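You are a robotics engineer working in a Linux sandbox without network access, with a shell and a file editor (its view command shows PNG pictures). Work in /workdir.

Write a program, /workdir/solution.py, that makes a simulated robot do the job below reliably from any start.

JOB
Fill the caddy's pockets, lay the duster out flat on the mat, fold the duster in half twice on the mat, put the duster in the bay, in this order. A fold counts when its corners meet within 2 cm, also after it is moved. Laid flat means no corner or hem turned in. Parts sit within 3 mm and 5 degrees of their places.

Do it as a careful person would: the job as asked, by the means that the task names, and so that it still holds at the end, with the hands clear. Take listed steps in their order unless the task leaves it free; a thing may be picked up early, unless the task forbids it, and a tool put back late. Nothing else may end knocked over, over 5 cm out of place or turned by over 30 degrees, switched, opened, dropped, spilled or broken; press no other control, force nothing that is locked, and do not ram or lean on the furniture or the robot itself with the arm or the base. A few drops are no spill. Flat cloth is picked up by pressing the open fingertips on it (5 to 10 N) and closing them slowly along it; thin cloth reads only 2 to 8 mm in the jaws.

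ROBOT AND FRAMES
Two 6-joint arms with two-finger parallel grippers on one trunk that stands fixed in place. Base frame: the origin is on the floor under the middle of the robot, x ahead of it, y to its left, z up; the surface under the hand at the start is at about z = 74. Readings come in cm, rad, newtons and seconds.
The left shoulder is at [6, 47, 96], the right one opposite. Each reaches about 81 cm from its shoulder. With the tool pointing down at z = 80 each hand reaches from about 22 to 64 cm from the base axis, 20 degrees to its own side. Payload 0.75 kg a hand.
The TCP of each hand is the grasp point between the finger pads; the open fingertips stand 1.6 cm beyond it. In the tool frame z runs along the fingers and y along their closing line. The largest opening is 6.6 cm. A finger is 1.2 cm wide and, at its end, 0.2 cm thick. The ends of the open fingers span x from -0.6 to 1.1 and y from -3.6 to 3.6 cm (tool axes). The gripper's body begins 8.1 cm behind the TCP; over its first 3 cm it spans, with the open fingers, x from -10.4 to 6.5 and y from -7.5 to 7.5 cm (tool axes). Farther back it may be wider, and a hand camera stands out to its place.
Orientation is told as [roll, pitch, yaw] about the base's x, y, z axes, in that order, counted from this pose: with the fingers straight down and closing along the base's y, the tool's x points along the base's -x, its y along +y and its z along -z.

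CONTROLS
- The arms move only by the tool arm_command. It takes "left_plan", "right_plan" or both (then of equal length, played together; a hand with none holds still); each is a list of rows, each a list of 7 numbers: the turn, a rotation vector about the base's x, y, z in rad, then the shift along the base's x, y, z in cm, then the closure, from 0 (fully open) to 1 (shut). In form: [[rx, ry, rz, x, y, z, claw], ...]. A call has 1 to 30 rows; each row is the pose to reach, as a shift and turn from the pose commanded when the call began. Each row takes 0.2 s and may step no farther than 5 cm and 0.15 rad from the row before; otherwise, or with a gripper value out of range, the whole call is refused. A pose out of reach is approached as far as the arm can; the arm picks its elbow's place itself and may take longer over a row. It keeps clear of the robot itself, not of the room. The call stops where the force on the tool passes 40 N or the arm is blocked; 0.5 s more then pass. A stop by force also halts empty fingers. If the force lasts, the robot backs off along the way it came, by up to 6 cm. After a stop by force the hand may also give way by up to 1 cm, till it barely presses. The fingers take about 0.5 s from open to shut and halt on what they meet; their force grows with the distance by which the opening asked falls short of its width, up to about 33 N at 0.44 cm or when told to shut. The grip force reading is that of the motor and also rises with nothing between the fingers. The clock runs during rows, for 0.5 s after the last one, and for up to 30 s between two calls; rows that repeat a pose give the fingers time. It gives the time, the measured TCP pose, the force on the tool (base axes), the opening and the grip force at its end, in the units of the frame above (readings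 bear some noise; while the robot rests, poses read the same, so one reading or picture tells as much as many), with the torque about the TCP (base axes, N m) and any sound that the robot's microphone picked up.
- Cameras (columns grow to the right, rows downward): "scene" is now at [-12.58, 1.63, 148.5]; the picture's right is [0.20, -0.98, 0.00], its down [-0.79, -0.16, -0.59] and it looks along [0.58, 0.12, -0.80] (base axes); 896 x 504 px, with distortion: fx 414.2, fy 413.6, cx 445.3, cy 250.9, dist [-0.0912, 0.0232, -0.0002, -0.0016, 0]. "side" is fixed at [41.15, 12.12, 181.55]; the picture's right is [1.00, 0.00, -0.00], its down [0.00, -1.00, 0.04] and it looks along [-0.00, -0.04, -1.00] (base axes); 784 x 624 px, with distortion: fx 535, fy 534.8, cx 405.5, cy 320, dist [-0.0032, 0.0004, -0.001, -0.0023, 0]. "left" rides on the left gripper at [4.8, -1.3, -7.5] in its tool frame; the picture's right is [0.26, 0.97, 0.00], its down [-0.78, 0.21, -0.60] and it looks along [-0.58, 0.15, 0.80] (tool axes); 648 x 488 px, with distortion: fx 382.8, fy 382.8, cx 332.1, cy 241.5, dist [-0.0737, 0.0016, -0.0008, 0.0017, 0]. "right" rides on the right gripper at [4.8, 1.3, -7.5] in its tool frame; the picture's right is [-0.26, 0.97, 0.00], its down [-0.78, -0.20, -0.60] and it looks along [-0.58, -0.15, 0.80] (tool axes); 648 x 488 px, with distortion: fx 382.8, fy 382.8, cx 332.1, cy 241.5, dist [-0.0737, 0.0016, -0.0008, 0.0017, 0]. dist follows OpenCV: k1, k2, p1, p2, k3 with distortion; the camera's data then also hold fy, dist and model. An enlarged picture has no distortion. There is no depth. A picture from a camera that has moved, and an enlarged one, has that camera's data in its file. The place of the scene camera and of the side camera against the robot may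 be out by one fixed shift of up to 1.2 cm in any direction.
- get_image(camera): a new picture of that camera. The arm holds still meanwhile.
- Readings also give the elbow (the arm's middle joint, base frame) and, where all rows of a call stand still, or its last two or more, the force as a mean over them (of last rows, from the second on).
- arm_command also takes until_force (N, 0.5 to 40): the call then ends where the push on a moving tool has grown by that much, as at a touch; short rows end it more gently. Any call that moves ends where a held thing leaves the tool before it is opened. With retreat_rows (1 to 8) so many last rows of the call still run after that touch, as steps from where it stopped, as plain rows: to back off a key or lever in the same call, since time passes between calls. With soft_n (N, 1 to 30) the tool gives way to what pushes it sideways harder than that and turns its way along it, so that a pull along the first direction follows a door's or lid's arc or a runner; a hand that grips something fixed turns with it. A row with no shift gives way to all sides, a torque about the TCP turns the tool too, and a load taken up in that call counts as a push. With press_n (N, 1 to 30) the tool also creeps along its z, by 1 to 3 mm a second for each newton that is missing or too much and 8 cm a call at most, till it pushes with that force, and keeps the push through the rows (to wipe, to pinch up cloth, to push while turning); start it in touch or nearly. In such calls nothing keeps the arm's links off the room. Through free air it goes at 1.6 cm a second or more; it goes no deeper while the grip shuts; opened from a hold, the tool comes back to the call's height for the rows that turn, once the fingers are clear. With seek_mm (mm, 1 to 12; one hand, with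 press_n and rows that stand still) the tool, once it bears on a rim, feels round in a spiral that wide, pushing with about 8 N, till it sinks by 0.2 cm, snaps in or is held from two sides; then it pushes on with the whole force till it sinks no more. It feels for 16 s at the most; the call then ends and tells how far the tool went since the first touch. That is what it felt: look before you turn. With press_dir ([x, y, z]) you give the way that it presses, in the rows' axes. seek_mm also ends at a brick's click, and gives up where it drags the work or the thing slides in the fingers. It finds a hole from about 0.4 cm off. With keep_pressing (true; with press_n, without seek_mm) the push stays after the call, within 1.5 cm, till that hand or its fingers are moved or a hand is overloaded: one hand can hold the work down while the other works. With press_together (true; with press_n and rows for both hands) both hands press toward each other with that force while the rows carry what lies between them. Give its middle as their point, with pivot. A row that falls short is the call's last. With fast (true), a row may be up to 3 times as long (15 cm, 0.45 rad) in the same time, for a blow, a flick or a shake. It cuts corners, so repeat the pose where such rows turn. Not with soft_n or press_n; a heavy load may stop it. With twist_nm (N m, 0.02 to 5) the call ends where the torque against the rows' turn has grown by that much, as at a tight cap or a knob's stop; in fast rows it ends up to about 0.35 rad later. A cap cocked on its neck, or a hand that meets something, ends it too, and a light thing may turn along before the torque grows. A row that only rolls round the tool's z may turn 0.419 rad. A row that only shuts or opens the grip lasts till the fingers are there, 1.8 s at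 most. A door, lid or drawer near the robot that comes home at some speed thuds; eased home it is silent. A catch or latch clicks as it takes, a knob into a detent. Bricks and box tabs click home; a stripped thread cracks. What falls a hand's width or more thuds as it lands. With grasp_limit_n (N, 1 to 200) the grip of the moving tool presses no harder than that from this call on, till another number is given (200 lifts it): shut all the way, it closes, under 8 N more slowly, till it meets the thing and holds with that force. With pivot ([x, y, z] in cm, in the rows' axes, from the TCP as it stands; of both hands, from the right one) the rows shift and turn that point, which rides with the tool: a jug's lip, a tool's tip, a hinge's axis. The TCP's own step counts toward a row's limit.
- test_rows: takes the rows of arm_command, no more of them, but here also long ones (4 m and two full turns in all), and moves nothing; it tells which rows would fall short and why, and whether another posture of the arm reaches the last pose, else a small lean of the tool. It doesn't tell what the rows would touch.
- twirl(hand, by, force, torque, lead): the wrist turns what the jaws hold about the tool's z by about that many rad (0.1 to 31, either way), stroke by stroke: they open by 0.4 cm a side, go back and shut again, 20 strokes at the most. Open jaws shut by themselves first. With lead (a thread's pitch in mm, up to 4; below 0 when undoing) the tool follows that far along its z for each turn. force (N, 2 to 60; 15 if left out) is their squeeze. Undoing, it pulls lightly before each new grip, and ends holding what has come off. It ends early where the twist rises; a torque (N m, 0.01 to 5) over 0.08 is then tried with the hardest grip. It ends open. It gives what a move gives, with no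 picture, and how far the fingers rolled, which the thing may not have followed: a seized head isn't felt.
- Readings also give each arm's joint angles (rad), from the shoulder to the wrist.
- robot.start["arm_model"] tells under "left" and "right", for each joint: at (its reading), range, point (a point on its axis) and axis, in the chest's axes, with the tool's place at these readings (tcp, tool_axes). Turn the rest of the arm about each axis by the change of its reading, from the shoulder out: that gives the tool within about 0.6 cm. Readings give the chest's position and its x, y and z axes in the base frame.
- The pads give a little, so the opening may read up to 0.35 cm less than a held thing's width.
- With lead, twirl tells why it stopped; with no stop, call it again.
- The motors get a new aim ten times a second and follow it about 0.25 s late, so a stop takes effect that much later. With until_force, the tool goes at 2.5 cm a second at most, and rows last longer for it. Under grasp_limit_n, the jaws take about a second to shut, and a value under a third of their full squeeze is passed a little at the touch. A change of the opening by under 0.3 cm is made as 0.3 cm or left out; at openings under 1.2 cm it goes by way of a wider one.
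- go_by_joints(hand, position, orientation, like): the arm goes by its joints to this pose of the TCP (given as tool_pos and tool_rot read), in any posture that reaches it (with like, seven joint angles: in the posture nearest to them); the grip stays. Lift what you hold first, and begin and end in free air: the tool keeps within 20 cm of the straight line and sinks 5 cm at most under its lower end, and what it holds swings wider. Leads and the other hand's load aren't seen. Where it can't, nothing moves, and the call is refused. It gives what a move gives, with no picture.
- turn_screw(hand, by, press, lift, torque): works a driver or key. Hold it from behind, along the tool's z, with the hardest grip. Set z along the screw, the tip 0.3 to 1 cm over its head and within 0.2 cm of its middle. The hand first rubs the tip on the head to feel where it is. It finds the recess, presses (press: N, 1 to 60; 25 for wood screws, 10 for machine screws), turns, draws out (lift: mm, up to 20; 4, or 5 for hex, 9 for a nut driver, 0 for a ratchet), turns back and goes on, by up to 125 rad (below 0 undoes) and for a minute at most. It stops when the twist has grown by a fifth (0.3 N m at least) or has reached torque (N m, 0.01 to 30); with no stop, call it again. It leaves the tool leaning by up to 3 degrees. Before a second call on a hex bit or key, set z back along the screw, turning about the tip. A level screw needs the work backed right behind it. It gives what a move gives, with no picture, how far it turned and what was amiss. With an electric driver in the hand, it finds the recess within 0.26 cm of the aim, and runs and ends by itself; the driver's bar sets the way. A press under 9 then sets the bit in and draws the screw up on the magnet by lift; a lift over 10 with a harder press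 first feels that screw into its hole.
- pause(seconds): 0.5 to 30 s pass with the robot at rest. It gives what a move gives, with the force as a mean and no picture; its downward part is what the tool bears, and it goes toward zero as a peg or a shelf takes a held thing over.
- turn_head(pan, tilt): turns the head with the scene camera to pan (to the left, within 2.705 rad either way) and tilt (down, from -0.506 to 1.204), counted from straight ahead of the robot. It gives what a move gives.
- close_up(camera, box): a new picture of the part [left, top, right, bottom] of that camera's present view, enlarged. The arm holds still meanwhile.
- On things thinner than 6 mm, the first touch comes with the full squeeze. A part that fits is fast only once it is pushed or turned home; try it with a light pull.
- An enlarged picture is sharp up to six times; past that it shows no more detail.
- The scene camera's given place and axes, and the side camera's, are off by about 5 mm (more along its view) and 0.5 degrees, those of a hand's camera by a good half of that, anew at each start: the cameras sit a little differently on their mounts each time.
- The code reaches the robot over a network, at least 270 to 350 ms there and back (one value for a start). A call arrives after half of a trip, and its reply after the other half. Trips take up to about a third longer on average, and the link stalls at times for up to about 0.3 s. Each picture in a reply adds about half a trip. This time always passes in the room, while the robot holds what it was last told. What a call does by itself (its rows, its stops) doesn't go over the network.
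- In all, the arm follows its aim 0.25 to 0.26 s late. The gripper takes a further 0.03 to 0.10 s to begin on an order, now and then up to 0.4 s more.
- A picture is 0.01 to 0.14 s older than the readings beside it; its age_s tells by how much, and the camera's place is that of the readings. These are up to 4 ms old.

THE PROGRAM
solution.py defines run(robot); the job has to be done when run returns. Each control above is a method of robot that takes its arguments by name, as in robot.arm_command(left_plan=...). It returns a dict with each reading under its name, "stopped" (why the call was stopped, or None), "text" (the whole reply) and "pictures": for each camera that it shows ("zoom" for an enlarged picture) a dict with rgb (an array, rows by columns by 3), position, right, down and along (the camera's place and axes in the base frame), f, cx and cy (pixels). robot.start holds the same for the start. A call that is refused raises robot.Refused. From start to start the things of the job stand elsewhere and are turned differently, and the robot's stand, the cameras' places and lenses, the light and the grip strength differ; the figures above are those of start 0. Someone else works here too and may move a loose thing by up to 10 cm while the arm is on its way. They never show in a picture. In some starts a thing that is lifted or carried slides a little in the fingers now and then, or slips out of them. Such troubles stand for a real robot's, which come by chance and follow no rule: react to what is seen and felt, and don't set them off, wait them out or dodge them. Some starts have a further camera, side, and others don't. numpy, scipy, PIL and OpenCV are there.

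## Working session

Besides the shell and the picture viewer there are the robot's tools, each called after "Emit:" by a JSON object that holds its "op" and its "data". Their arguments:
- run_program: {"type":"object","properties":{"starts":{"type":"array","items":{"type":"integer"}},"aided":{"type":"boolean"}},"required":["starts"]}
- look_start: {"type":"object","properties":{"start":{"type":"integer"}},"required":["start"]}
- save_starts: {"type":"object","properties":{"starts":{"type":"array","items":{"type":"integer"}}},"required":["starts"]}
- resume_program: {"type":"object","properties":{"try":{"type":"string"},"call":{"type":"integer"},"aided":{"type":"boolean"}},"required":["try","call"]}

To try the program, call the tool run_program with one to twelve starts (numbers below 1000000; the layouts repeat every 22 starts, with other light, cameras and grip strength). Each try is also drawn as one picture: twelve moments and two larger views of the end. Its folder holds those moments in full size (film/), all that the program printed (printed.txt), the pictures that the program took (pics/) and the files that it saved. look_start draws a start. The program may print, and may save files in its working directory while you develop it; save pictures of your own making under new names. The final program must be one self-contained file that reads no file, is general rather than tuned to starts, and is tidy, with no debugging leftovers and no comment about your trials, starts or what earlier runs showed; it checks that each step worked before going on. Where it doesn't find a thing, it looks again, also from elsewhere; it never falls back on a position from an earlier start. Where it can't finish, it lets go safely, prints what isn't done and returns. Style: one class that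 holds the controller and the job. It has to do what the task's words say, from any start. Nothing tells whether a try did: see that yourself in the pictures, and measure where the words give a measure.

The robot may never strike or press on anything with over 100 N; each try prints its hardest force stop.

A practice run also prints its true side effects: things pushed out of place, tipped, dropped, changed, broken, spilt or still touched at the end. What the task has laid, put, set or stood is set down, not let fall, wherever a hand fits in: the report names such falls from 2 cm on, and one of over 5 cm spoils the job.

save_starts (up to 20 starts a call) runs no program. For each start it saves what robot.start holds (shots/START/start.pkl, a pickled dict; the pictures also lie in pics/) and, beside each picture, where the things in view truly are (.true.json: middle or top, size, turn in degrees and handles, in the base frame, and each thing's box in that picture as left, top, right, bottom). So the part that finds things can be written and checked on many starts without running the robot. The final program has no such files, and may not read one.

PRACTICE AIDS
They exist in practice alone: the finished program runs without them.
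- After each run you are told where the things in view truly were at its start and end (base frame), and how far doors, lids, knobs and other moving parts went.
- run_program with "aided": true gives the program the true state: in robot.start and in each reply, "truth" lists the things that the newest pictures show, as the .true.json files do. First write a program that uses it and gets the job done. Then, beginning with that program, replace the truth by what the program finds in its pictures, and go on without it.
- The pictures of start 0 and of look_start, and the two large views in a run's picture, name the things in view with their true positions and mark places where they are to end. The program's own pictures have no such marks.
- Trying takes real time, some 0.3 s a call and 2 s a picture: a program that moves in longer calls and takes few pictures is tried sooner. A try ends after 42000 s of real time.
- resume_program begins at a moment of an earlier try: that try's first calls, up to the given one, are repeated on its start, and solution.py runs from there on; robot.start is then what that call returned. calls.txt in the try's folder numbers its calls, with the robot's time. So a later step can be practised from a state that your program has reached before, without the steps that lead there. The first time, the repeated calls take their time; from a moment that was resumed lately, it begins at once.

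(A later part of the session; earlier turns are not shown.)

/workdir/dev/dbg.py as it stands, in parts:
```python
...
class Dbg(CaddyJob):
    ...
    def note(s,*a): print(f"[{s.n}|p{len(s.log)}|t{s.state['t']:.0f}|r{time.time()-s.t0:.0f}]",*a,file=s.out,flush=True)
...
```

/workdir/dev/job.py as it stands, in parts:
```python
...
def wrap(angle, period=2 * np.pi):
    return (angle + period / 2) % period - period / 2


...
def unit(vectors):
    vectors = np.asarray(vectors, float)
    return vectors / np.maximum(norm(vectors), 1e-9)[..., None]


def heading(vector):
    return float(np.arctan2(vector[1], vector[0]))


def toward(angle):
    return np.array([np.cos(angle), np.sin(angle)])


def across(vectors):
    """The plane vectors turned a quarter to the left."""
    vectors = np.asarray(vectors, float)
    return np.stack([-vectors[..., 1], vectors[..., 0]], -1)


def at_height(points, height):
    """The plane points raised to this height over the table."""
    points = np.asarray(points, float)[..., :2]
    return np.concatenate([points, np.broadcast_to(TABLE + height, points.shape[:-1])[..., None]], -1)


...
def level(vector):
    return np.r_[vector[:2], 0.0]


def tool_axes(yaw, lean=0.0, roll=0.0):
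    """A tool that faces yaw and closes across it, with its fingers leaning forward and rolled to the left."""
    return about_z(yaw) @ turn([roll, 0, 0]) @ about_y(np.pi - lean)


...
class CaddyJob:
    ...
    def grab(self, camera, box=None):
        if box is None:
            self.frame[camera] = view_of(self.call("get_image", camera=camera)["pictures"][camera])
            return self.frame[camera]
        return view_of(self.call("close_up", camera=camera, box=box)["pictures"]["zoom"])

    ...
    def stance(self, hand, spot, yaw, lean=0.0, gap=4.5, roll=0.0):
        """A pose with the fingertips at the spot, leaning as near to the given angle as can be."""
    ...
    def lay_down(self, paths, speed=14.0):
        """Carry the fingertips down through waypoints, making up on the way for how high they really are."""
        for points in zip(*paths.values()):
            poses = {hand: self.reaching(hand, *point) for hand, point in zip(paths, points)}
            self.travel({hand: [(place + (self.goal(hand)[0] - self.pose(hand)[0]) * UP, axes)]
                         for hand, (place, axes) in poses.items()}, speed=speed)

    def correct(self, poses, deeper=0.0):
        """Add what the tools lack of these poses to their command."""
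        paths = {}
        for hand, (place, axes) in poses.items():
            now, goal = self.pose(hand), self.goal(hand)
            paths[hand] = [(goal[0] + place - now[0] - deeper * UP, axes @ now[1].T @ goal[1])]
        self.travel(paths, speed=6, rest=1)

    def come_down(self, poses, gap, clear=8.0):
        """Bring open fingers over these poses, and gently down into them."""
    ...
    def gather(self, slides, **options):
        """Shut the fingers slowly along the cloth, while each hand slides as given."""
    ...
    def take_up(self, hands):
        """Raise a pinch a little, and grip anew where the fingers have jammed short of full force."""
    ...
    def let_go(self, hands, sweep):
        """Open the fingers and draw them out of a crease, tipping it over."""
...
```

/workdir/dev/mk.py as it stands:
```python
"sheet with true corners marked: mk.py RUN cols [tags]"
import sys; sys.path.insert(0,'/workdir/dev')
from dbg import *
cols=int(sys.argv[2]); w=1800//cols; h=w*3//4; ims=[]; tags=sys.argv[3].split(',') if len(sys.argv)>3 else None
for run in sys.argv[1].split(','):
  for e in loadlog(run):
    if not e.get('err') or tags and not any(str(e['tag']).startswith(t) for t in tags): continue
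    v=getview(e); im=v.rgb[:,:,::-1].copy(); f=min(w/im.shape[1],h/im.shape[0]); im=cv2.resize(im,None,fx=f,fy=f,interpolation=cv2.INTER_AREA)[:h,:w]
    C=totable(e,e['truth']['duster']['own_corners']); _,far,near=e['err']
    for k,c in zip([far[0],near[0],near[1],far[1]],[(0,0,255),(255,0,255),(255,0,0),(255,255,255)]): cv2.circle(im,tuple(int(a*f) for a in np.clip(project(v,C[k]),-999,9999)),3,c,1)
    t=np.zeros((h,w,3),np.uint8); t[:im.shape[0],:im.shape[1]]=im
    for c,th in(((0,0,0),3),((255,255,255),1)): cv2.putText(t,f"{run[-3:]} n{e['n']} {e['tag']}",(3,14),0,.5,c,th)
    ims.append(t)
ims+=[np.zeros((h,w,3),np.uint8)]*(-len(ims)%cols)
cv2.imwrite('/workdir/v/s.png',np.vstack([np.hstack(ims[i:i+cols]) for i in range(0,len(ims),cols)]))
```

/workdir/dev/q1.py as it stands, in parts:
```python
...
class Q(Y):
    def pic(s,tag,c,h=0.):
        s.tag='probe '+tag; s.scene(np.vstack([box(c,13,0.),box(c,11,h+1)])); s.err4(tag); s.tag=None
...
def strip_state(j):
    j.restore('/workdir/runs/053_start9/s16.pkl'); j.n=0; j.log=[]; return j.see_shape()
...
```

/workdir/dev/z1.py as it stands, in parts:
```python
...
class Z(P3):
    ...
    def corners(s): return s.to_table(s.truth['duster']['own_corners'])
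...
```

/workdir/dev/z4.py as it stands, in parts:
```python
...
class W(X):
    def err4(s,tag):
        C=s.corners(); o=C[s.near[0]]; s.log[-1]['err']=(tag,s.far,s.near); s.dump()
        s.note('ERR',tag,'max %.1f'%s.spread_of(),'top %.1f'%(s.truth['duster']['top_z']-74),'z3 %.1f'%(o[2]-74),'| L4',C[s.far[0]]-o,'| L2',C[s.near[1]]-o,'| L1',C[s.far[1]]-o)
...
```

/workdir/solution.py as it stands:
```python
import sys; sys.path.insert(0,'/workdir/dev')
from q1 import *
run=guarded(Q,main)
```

View /workdir/v/s.png

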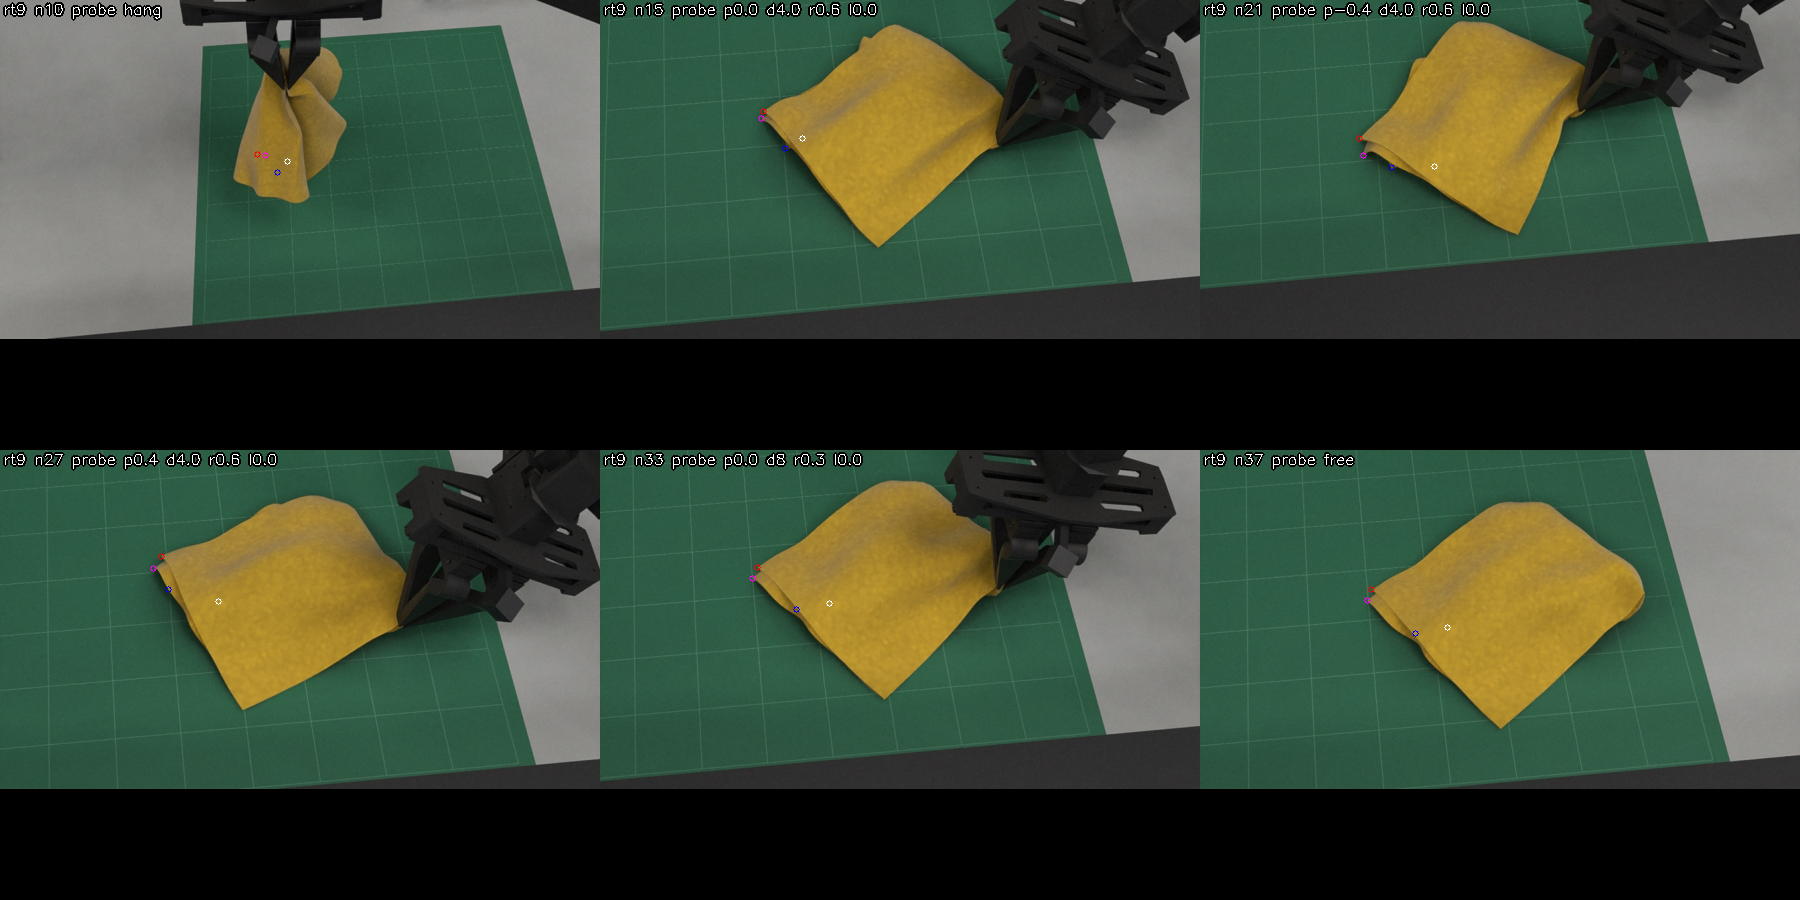

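```bash
cd /workdir; for f in runs/052_start*/log.txt; do awk '/FOLD2/{p=1;printf "%s ",FILENAME; printf "%s | ", $NF} p&&/  up /{printf "%s z%s | ", $(NF-1), $(NF-2)} p&&/MISSED/{printf "MISS "} p&&/ERR/{sub(/^.*ERR/,""); print; p=0}' $f; done | sed 's/runs.052_//; s/.log.txt//' | cut -c1-210; grep -E "up|ERR" runs/054_start9/log.txt | head -12 | cut -c1-170; grep -E "up|ERR" runs/055_start9/log.txt | cut -c1-170; cut -c1-260 runs/013_start13/log.txt
```

```text
start0 0.6 | o=0.42 z75.52] | o=0.37 z] |  fold2 max 2.1 top 2.7 | inL [-0.01 -0.5  -0.1 ] | inR [-0.4   0.21 -0.2 ] | outR [ 1.08 -1.32 -0.2 ]
start1 0.9 | o=0.22 z75.65] | o=0.34 z76.01] |  fold2 max 2.6 top 2.8 | inL [-1.4   0.49  0.3 ] | inR [-1.6  -0.01  0.  ] | outR [-0.88 -2.01  0.1 ]
start10 0.6 | o=0.34 z75.29] | o=0.32 z75.91] |  fold2 max 2.4 top 2.8 | inL [-1.9  0.6 -0.5] | inR [-1.1  0.1 -0.5] | outR [-0.5 -1.4 -0.4]
start13 0.9 | o=0.41 z75.01] | o=0.31 z] |  still strip [ 0.19  1.4  -1.7 ] [ 0.2 -0.3 -1. ] top 5.3
start13 0.6 | o=0.41 z75.21] | o=0.34 z75.64] |  fold2 max 8.1 top 3.1 | inL [-0.4 -0.4  0. ] | inR [-2.8   0.38  0.  ] | outR [-6.27 -5.14  0.  ]
start16 0.9 | o=0.25 z75.31] | o=0.21 z75.84] |  still strip [-2.32  0.96  0.8 ] [-1.97 -1.64  0.  ] top 3.7
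start16 0.6 | o=0.29 z75.79] | o=0.32 z] |  fold2 max 1.4 top 2.5 | inL [-0.1  0.2 -0.1] | inR [-1.2   0.08 -0.8 ] | outR [-0.29 -0.61 -1.1 ]
start16 0.9 | o=0.38 z75.55] | o=0.32 z75.66] |  fold2 max 5.4 top 3.4 | inL [-1.71  0.57 -0.9 ] | inR [-0.59 -0.51 -0.9 ] | outR [-4.76 -2.29 -0.9 ]
start3 0.6 | o=0.32 z75.58] | o=0.42 z75.55] |  fold2 max 3.1 top 3.4 | inL [-0.6  0.6 -0.2] | inR [-1.    0.19 -0.3 ] | outR [-1.88 -2.21 -0.3 ]
start5 0.9 | o=0.43 z75.18] | o=0.32 z75.72] |  fold2 max 3.4 top 2.7 | inL [ 0.1  0.5 -0.8] | inR [-2.41 -1.59 -1.3 ] | outR [ 0.99 -1.4  -1.3 ]
start6 0.6 | o=0.28 z75.47] | o=0.31 z75.86] |  still strip [ 0.3  0.3 -1.6] [-0.7 -0.4 -0.1] top 3.8
start6 0.9 | o=0.25 z75.46] | o=0.31 z75.65] |  still strip [-0.1  1.1 -0.4] [-1.9  -1.81 -0.4 ] top 4.6
start6 0.6 | o=0.4 z75.16] | o=0.31 z75.42] |  still strip [-0.8  0.8  0. ] [-0.2  0.1 -1. ] top 3.8
start6 0.9 | o=0.34 z75.12] | o=0.31 z75.57] |  still strip [-2.2   1.19 -0.2 ] [-0.3 -1.2 -0.8] top 5.6
start6 0.6 | o=0.28 z76.08] | o=0.31 z75.72] |  still strip [-1.9   1.29  0.  ] [-1.79 -2.7  -0.7 ] top 4.9
start8 0.6 | o=0.38 z75.93] | o=0.34 z75.73] |  fold2 max 1.7 top 2.4 | inL [ 0.2  0.1 -0.9] | inR [-0.5   0.29 -0.9 ] | outR [ 0.71 -0.89 -1.2 ]
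start9 0.9 | o=0.23 z75.06] | o=0.27 z75.69] |  still strip [-1.7  -0.59  0.  ] [-2.   -0.29  0.  ] top 4.1
start9 0.6 | o=0.21 z74.93] | o=0.36 z75.53] |  fold2 max 2.5 top 3.8 | inL [-1.9   0.81 -1.4 ] | inR [-1.6   0.41 -1.5 ] | outR [-1.6   0.21 -1.6 ]
start9 0.9 | o=0.32 z] | o=0.36 z75.53] |  fold2 max 4.3 top 2.7 | inL [ 2.6   0.69 -0.4 ] | inR [ 2.8  -0.01 -1.1 ] | outR [ 4.   -0.51 -1.6 ]
start9 0.6 | o=0.25 z75.03] | o=0.29 z75.55] |  still strip [-1.89  2.71  0.  ] [-1.01 -2.3  -1.6 ] top 4.7
[6|p1|t481|r70]   up l [41.58  7.46 75.01] o=0.23 g=31.7 r [ 41.58 -17.71  75.12] o=0.21 g=31.9
[16|p2|t502|r177] ERR fold1 [-1.2 -0.3  0. ] [-0.4  0.  -0.1] top 2.1
[23|p2|t530|r331]   up r [31.99 -4.59 74.94] o=0.36 g=31.7
[29|p2|t542|r374]   up r [37.79 -4.57 75.36] o=0.32 g=31.5
[31|p3|t547|r398] ERR hang2 max 4.2 top 21.1 z4 5.6 | L3 [-3.1   1.01 -1.5 ] | L2 [-0.79  2.8   0.  ] | L1 [-1.39  3.9  -0.4 ]
[38|p4|t560|r440] ERR fold2 max 3.1 top 2.4 z4 0.3 | L3 [-2.4  -1.29  0.5 ] | L2 [-0.4  0.7  0. ] | L1 [-0.4  0.9 -0.2]
[43|p5|t569|r455] ERR open max 3.0 top 2.4 z4 0.4 | L3 [-2.4  -1.29  0.6 ] | L2 [-0.3  0.7 -0.2] | L1 [-0.4  0.8 -0.3]
[45|p6|t572|r468] ERR shut max 2.7 top 2.4 z4 1.3 | L3 [-2.6   0.31  0.8 ] | L2 [-0.9  0.2 -1.2] | L1 [-1.   0.4 -1.3]
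[46|p6|t574|r475]   up r [ 38.25 -17.37  75.46] o=0.23 g=31.9
[48|p7|t576|r482] ERR lifted max 6.4 top 6.2 z4 5.4 | L3 [-2.4   0.31  0.8 ] | L2 [-0.2 -1.1 -5. ] | L1 [-0.3 -0.7 -5.2]
[50|p8|t578|r491] ERR down max 4.8 top 3.6 z4 3.0 | L3 [-2.5   0.21  0.6 ] | L2 [ 0.6  1.2 -2.5] | L1 [ 0.61  1.6  -2.8 ]
[53|p9|t584|r505] ERR edge max 4.5 top 2.8 z4 0.2 | L3 [-1.7  -0.99 -0.1 ] | L2 [0.81 2.5  0.2 ] | L1 [0.81 2.8  0.  ]
[7|p1|t489|r81]   up l [41.31  7.76 74.97] o=0.23 g=31.6 r [ 41.57 -17.54  75.34] o=0.21 g=32.6
[17|p2|t509|r164] ERR fold1 [ 0.31  3.9  -0.5 ] [-0.91 -1.5  -0.1 ] top 2.6
[23|p2|t529|r281]   up r [30.68 -4.14 74.69] o=0.29 g=31.5
[25|p3|t532|r302] ERR crimped max 28.5 top 3.8 z3 0.1 | L4 [ 0.49 -3.9   0.4 ] | L2 [ -1.3 -28.5   0. ] | L1 [ -0.19 -27.3    0.1 ]
[30|p3|t547|r359]   up r [36.93 -4.43 75.58] o=0.29 g=32.0
[32|p4|t550|r375] ERR crimped max 24.0 top 4.8 z3 0.1 | L4 [ 0.49 -3.5   0.5 ] | L2 [ -1.38 -24.     0.  ] | L1 [ -0.08 -22.8    0.1 ]
[37|p4|t560|r415]   up r [40.39 -4.78 75.46] o=0.36 g=32.2
[39|p5|t564|r442] ERR hang2 max 6.0 top 20.6 z3 6.4 | L4 [-3.1   1.31  0.7 ] | L2 [-1.7  -0.49 -0.7 ] | L1 [ 1.09 -2.9   0.2 ]
[44|p6|t571|r491] ERR down2 max 4.3 top 5.9 z3 0.1 | L4 [-2.9   0.31  0.3 ] | L2 [-1.5   0.11  0.  ] | L1 [ 0.59 -2.1   0.  ]
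[47|p7|t577|r511] ERR fold2 max 4.3 top 4.7 z3 0.1 | L4 [-2.9   0.41  0.3 ] | L2 [-1.5   0.11  0.  ] | L1 [ 0.59 -2.1   0.  ]
[51|p8|t584|r530] ERR open max 4.4 top 4.6 z3 0.1 | L4 [-2.9   0.41  0.3 ] | L2 [-1.5   0.21  0.1 ] | L1 [ 0.69 -2.1   0.  ]
[53|p9|t587|r549] ERR shut max 5.3 top 4.1 z3 0.1 | L4 [-2.8   0.31  0.1 ] | L2 [-1.5  -0.19  0.  ] | L1 [ 1.39 -2.9   0.  ]
[54|p9|t589|r557]   up r [ 39.82 -13.33  77.39] o=0.21 g=31.7
[57|p10|t598|r614] ERR hangb max 5.5 top 20.4 z3 5.3 | L4 [-1.7   1.11  0.4 ] | L2 [-1.1 -0.2 -0.3] | L1 [ 1.79 -3.11  1.2 ]
[62|p11|t605|r666] ERR downb max 5.4 top 4.2 z3 0.5 | L4 [-2.    0.41  0.3 ] | L2 [-1.3 -0.3  0. ] | L1 [ 1.59 -3.61  0.1 ]
[66|p12|t612|r695] ERR bay max 5.6 top 4.5 z3 0.5 | L4 [-1.9   0.41  0.3 ] | L2 [-1.3 -0.3  0. ] | L1 [ 1.69 -3.91  0.  ]
[103|p0|t324|r2] duster  [[40.3, -21.9, 74.1], [42.4, -23.3, 74.1], [43.0, 6.5, 74.1], [38.7, 7.5, 74.1]] open 0.56 top 75.6
[103|p0|t324|r2] [[ 39.79 -22.31  74.1 ]
 [ 41.9  -23.7   74.1 ]
 [ 42.3    6.11  74.1 ]
 [ 37.99   7.08  74.1 ]]
[108|p1|t338|r66] R edge slide F 11.6 z 0.00 at [ 34.88 -22.11] moved [0.54 2.06] o 0.29 lifted o 0.26 g 5.0 [[39.0, -22.4, 76.4], [39.5, -23.6, 76.8], [43.2, 5.2, 74.1], [38.9, 6.6, 74.1]]
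[116|p2|t352|r115] L edge still F 12.2 z 0.11 at [33.84  5.29] moved [0.28 0.54] o 0.0 lifted o 0.0 g 20.5 [[38.4, -26.8, 74.4], [40.0, -25.6, 74.2], [43.6, 2.0, 74.1], [39.8, 3.0, 74.1]]
[121|p3|t361|r138] duster a [[38.4, -26.8, 74.4], [40.0, -25.6, 74.2], [43.6, 2.0, 74.1], [39.8, 3.0, 74.1]] open 0.53 top 76.1
[121|p3|t361|r138]    pair [2.0, 27.8, 3.9, 29.8, 29.3, 28.6]
[126|p4|t378|r231] R mid hard F 20.5 z 0.05 at [35.62 -7.28] moved [ 0.53 -0.19] o 0.0 lifted o 0.0 g 16.0 [[39.6, -23.1, 74.1], [41.1, -23.3, 74.4], [44.0, 5.4, 74.1], [40.2, 6.4, 74.1]]
[134|p5|t394|r310] R mid light F 1.6 z 0.05 at [34.92 -8.04] moved [0.03 0.08] o 0.89 lifted o 0.82 g 24.6 [[39.7, -24.3, 74.2], [41.6, -24.1, 74.4], [44.3, -3.7, 74.1], [39.7, 1.1, 74.1]]
[142|p6|t412|r393] R crease F 12.4 z -0.05 at [29.01 -7.86] moved [0.03 0.04] o 0.72 lifted o 0.34 g 28.0 [[38.0, -23.0, 74.1], [40.1, -23.3, 74.2], [42.5, -1.4, 74.1], [37.1, -0.2, 74.1]]
[147|p7|t420|r428] duster b [[39.5, -24.9, 74.1], [41.6, -25.0, 74.2], [44.2, -1.5, 74.1], [39.7, 0.9, 74.1]] open 0.49 top 76.6
[147|p7|t420|r428]    pair [2.1, 23.6, 5.1, 25.8, 23.9, 26.0]
```

```bash
cd /workdir; sed -n 50,62p dev/cl2.py | cut -c1-250; ls runs/013_start13/pics | head -40; python3 - <<'E'
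import cv2,glob,numpy as np
fs=sorted(glob.glob('/workdir/runs/013_start13/pics/*.png'))[:4]+[f for f in sorted(glob.glob('/workdir/runs/054_start9/pics/*.png'))][4:9]
ims=[cv2.resize(cv2.imread(f),(600,450)) for f in fs]
for i,f in zip(ims,fs): cv2.putText(i,f[14:17]+f[-16:],(5,20),0,.6,(255,255,255),2)
ims+=[ims[0]*0]*(-len(ims)%3)
cv2.imwrite('/workdir/v/s.png',np.vstack([np.hstack(ims[i:i+3]) for i in range(0,len(ims),3)]))
E
```

```text
    j.go({h:[(j.tip(h),12,YY[h],.3),([x0+24,cy+SIDE[h]*w/2],27,YY[h],.3)] for h in SIDE},rest=2); j.show('up',L,R_)
    j.go({h:[([x0+x,cy+SIDE[h]*w/2],z,YY[h],.3) for x,z in((26,25),(19,21.5),(3,3.5),(0,1.))] for h in SIDE})
    j.unnip((L,R_),out={h:np.array([-2.3,0,0]) for h in SIDE}); j.away(L,R_)
def trial(j,h,xy,yaw,gap=4.5,press=.6,roll=0.,slide=(0,0),step=1.,z=.25,lift=5,tag='',back=True):
    "roll: lowers the finger on the left of the facing way when negative"
    p,R=j.hp(h,xy,z,yaw,0.,roll*across(toward(yaw))); slide=np.r_[slide,0]
    j.travel({h:[(np.r_[j.goal(h)[0][:2],max(j.goal(h)[0][2],p[2]+6)],None),(p+5*UP,R,gap),(p+1.2*UP,R)]},rest=1)
    j.touch({h:(p,R)},press); F=j.state[h+'_wrist_force'][2]; g0=j.goal(h)[0]; t0=j.tip(h)
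    gs=list(np.arange(gap-step,1.7,-step))+[1.4]
    j.travel({h:[(g0+slide*(gap-g)/gap,None,g) for g in gs]+[(g0+slide,None,.55),(None,None,0.)]})
    o=j.opening(h); t1=j.tip(h); j.move(h,g0+slide+lift*UP,speed=8,rest=1); j.glance(h)
    j.note(f'{tag} F {F} z {t0[2]-74:.2f} at',t0[:2],'moved',(t1-t0)[:2],f'o {o} lifted o {j.opening(h)} g',j.state[h+'_grasp_force'],j.truth['duster']['own_corners'])
    if back:
192_zoom.json
192_zoom.png
198_right.json
198_right.png
207_left.json
207_left.png
213_zoom.json
213_zoom.png
219_right.json
219_right.png
227_right.json
227_right.png
236_right.json
236_right.png
242_zoom.json
242_zoom.png
```

View /workdir/v/s.png

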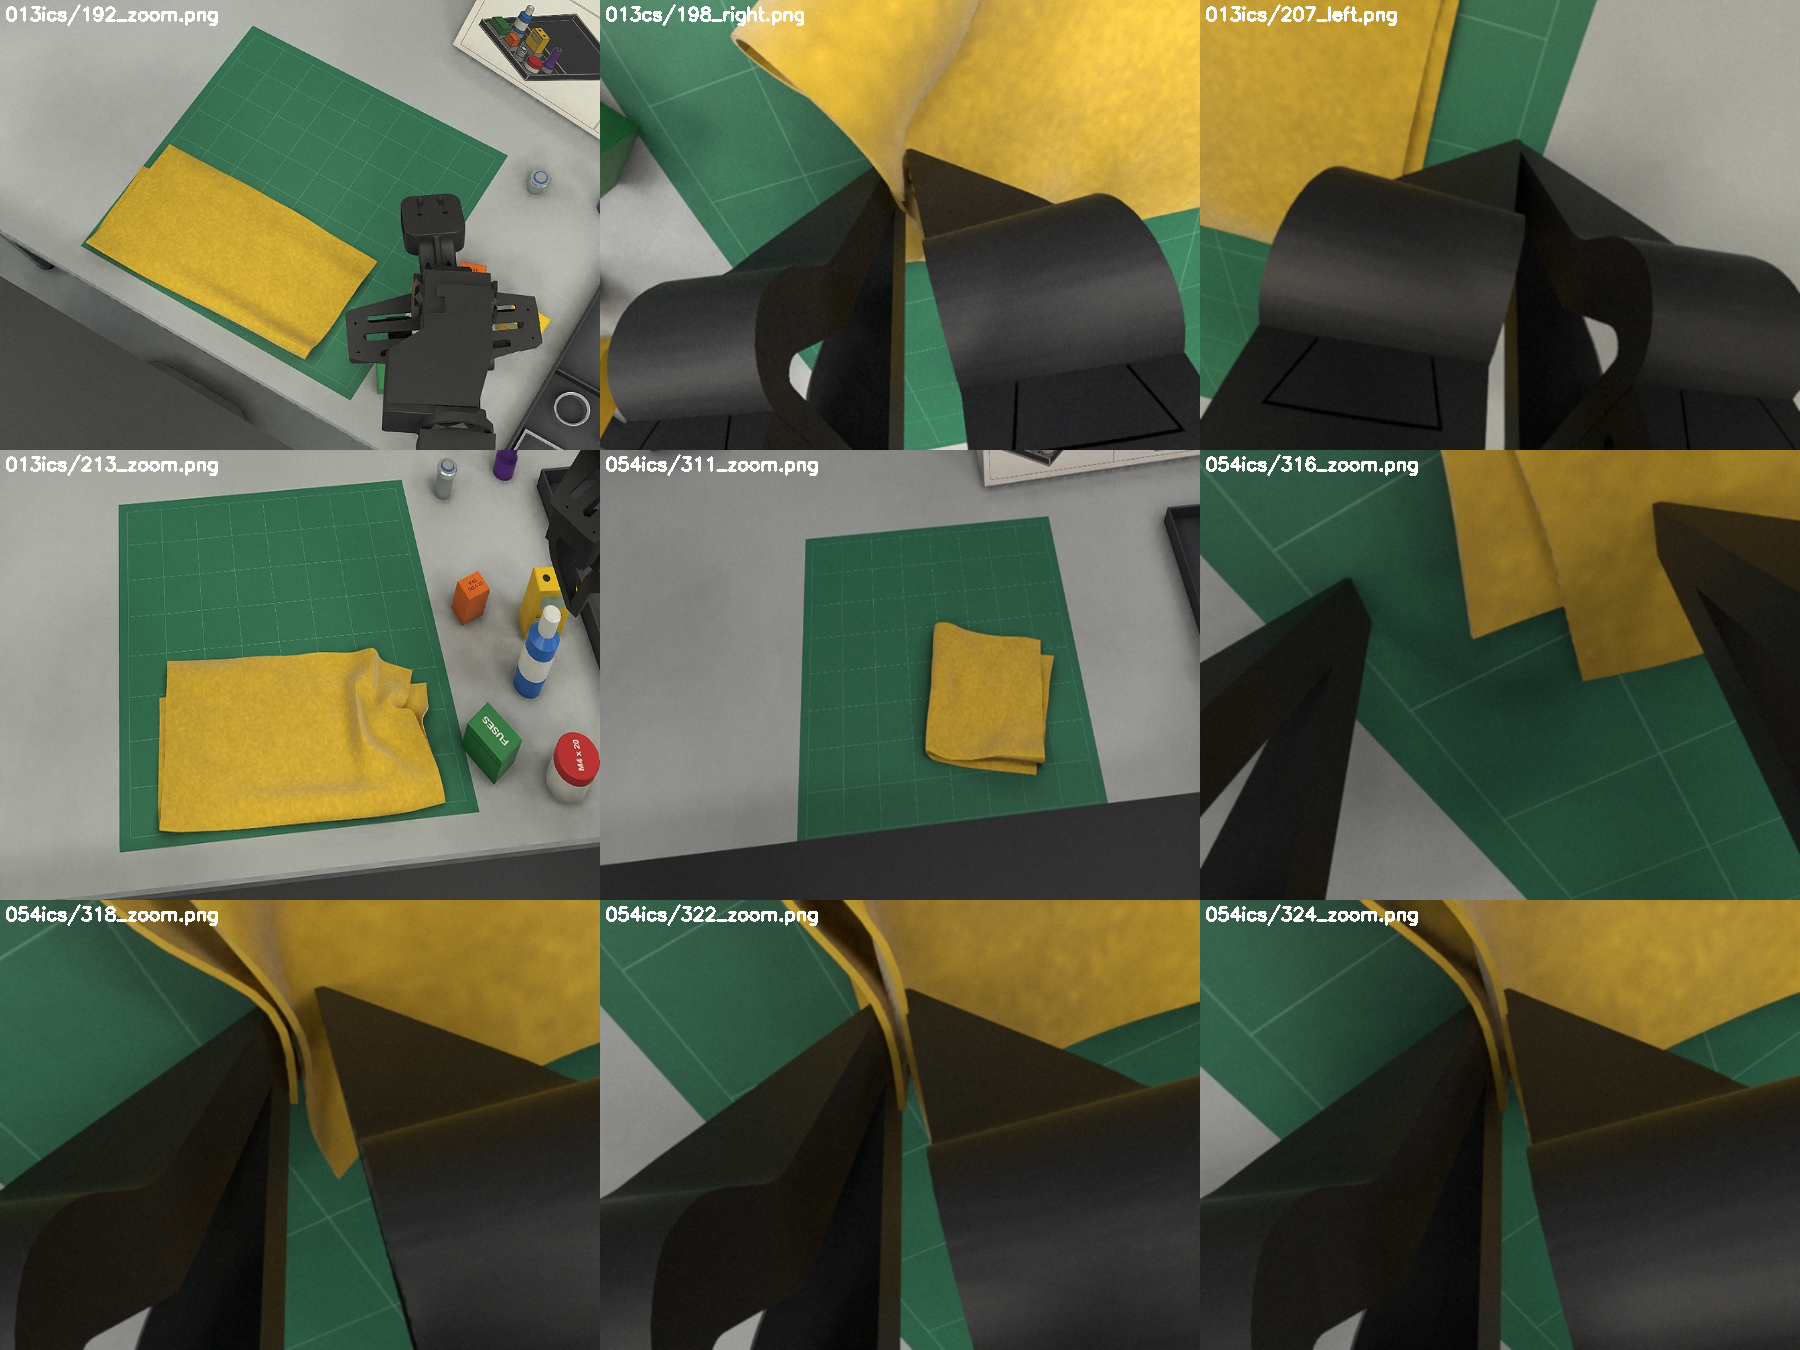

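```bash
cd /workdir; cat > dev/q2.py <<'E'
from q1 import *
class Q2(Q):
    def own(s,tag,h):
        s.tag='probe own '+tag; s.grab(h,[130,110,530,410]); s.err4(tag); s.tag=None
    def clasp(s,hand,spot,inward,bite=3.6,gap=4.5,roll=.05,press=.6,floor=0.,look=True):
        yaw=heading(-across(inward)); flip=abs(wrap(yaw-heading(spot-s.arms[hand].shoulder[:2])))>np.pi/2
        pose=s.stance(hand,at_height(spot+(bite-gap/2)*inward,floor+.15),wrap(yaw+np.pi*flip),roll=-roll if flip else roll,gap=gap)
        if pose is None: s.note('no clasp pose'); return None
        s.come_down({hand:pose},gap,5.); s.correct({hand:pose},press); s.note('  pressed',s.tip(hand),s.state[hand+'_wrist_force'])
        s.gather({hand:level(gap/2*inward)}); s.take_up([hand])
        if look: s.own('clasped',hand)
        return pose
    def arc(s,hand,a,b,points,axes,speed=10):
        s.lay_down({hand:[(a+p*(b-a),h,axes,unit(b-a)) for p,h in points]},speed)
HIGH=((.12,5.),(.3,9.5),(.5,11.)),((.72,9.),(.92,4.),(1.,1.3))
LOW=((.15,3.5),(.5,5.)),((.85,4.),(1.,1.3))
def main(j):
    sh=strip_state(j); h=R_; u=toward(sh.yaw); v=across(u); deep=11.
    j.clasp(h,sh.corners[2]+deep*u,v); axes=tool_axes(sh.yaw)
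    j.lay_down({h:[(j.tip(h)[:2]-[0,7.],1.5,axes)]},8); j.pic('dragged',j.corners().mean(0)[:2]-4*u)
    C=j.corners(); a=j.tip(h)[:2]; b=a+v*((C[j.far[0]][:2]-a)@v-2.5); m=(a+b)/2
    for name,(up,down) in(('high',HIGH),('low',LOW)):
        j.arc(h,a,b,up,axes); j.pic(name+' mid',m,10.); j.arc(h,a,b,down,axes); j.pic(name,m+5*v)
        if name=='high': j.arc(h,a,b,((.72,9.),(.5,11.),(.25,8.),(.05,3.),(0,1.5)),axes); j.pic('back',m)
    j.let_go([h],3*v); j.pic('free',m+7*v)
E
sed -i 's/from q1/from q2/; s/guarded(Q,/guarded(Q2,/' solution.py; python3 -c "import solution"
```

```text
(no output)
```

Emit:
{"op": "resume_program", "data": {"try": "053_start9", "call": 243, "aided": true}}

```text
start 9: the program ran to its end; ended at 562 s after 34 calls; force stops 0; side effects: none; picture: runs/057_start9/film.png
truly, at the start (base frame, cm): lens cleaner bottle middle [56.5, -36.7, 78.8], turned 165.0 degrees; pocket line tester middle [27.2, -33.4, 77.4], turned 69.0 degrees; pocket torch middle [35.5, -31.1, 77.8], turned 45.0 degrees; fuse case middle [42.3, -34.2, 75.8], turned 6.0 degrees; spare lock relay middle [41.6, -25.8, 75.9], turned 62.0 degrees; spare push switch middle [48.1, -28.5, 75.8], turned -164.0 degrees; small screw pot middle [50.2, -36.2, 76.0], turned -158.0 degrees; duster middle [39.4, 13.9, 75.5], its own corners [[44.1, 20.2, 74.1], [40.2, 14.9, 74.1], [29.0, 5.1, 74.1], [29.5, 14.5, 74.1]], 28% lying open; mat top [39.6, -6.0, 74.0], turned -90.0 degrees; bay top [45.6, -52.5, 74.4], turned -90.0 degrees; service caddy middle [38.8, -52.5, 75.2], turned -90.0 degrees; leaflet middle [74.3, -35.7, 87.3], turned -87.0 degrees
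truly, at the end (base frame, cm): lens cleaner bottle middle [32.6, -45.7, 79.2], turned 164.0 degrees; pocket line tester middle [32.7, -52.5, 77.8], turned 89.0 degrees; pocket torch middle [32.6, -59.4, 78.2], turned 43.0 degrees; fuse case middle [26.0, -45.1, 76.2], turned -90.0 degrees; spare lock relay middle [26.0, -50.4, 76.3], turned 90.0 degrees; spare push switch middle [26.1, -54.9, 76.2], turned 46.0 degrees; small screw pot middle [26.0, -59.9, 76.4], turned 171.0 degrees; duster middle [38.0, -4.2, 74.8], its own corners [[44.1, 2.8, 74.1], [42.3, -0.6, 77.6], [44.1, 3.7, 75.9], [44.8, 2.7, 74.1]], 27% lying open; mat top [39.6, -6.0, 74.0], turned -90.0 degrees; bay top [45.7, -52.5, 74.4], turned -90.0 degrees; service caddy middle [38.8, -52.5, 75.2], turned -90.0 degrees
```

```bash
cd /workdir; cut -c1-200 runs/057_start9/log.txt; python3 dev/mk.py 057_start9 3 probe
```

```text
[1|p1|t506|r2] LOOK 0.51 at [-2.4   2.59] [15.05 29.79 15.01 29.38] -3 [0.49 1.22 0.42 0.1 ] 1.12 0.03 true 0.51 top 1.8 [29.1, 0.4, 29.2, 0.9, 28.9, 29.4]
[4|p1|t514|r15]   at r e=[ 0.    0.05 -0.09] lean=-1 F=1.8
[5|p1|t515|r24]   pressed [ 40.13 -17.02  73.99] [-3.2, -3.3, 7.5]
[8|p1|t526|r121]   up r [ 39.94 -15.32  75.01] o=0.25 g=32.0
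[9|p2|t526|r126] ERR clasped max 27.3 top 4.9 | inL [-0.7 -0.1 -0.1] | inR [ -3.39 -27.09   1.6 ] | outR [ -2.99 -26.19   4.7 ]
[11|p3|t529|r155] ERR dragged max 27.7 top 6.0 | inL [-0.7  0.1 -0.1] | inR [ -4.19 -27.19   2.8 ] | outR [ -3.89 -26.09   5.8 ]
[15|p4|t533|r198] ERR high mid max 22.1 top 15.8 | inL [-0.8  0.1 -0.1] | inR [ -3.76 -16.29  12.8 ] | outR [ -3.45 -15.29  15.6 ]
[19|p5|t538|r247] ERR high max 6.6 top 5.6 | inL [-0.8  0.  -0.1] | inR [-3.32 -5.29  2.1 ] | outR [-2.51 -3.69  4.8 ]
[25|p6|t547|r336] ERR back max 27.7 top 5.6 | inL [-0.7  0.2  0. ] | inR [ -4.19 -27.19   2.7 ] | outR [ -3.49 -25.49   5.5 ]
[28|p7|t550|r362] ERR low mid max 17.7 top 7.8 | inL [-0.7  0.2  0. ] | inR [ -4.06 -16.59   4.6 ] | outR [ -2.65 -15.29   7.5 ]
[31|p8|t554|r379] ERR low max 6.3 top 5.1 | inL [-0.7  0.1  0. ] | inR [-3.52 -4.89  1.9 ] | outR [-2.01 -3.39  4.7 ]
[34|p9|t561|r396] ERR free max 5.4 top 4.1 | inL [-0.7  0.1  0. ] | inR [-2.51 -3.29  3.5 ] | outR [-0.7  1.   1.8]
```

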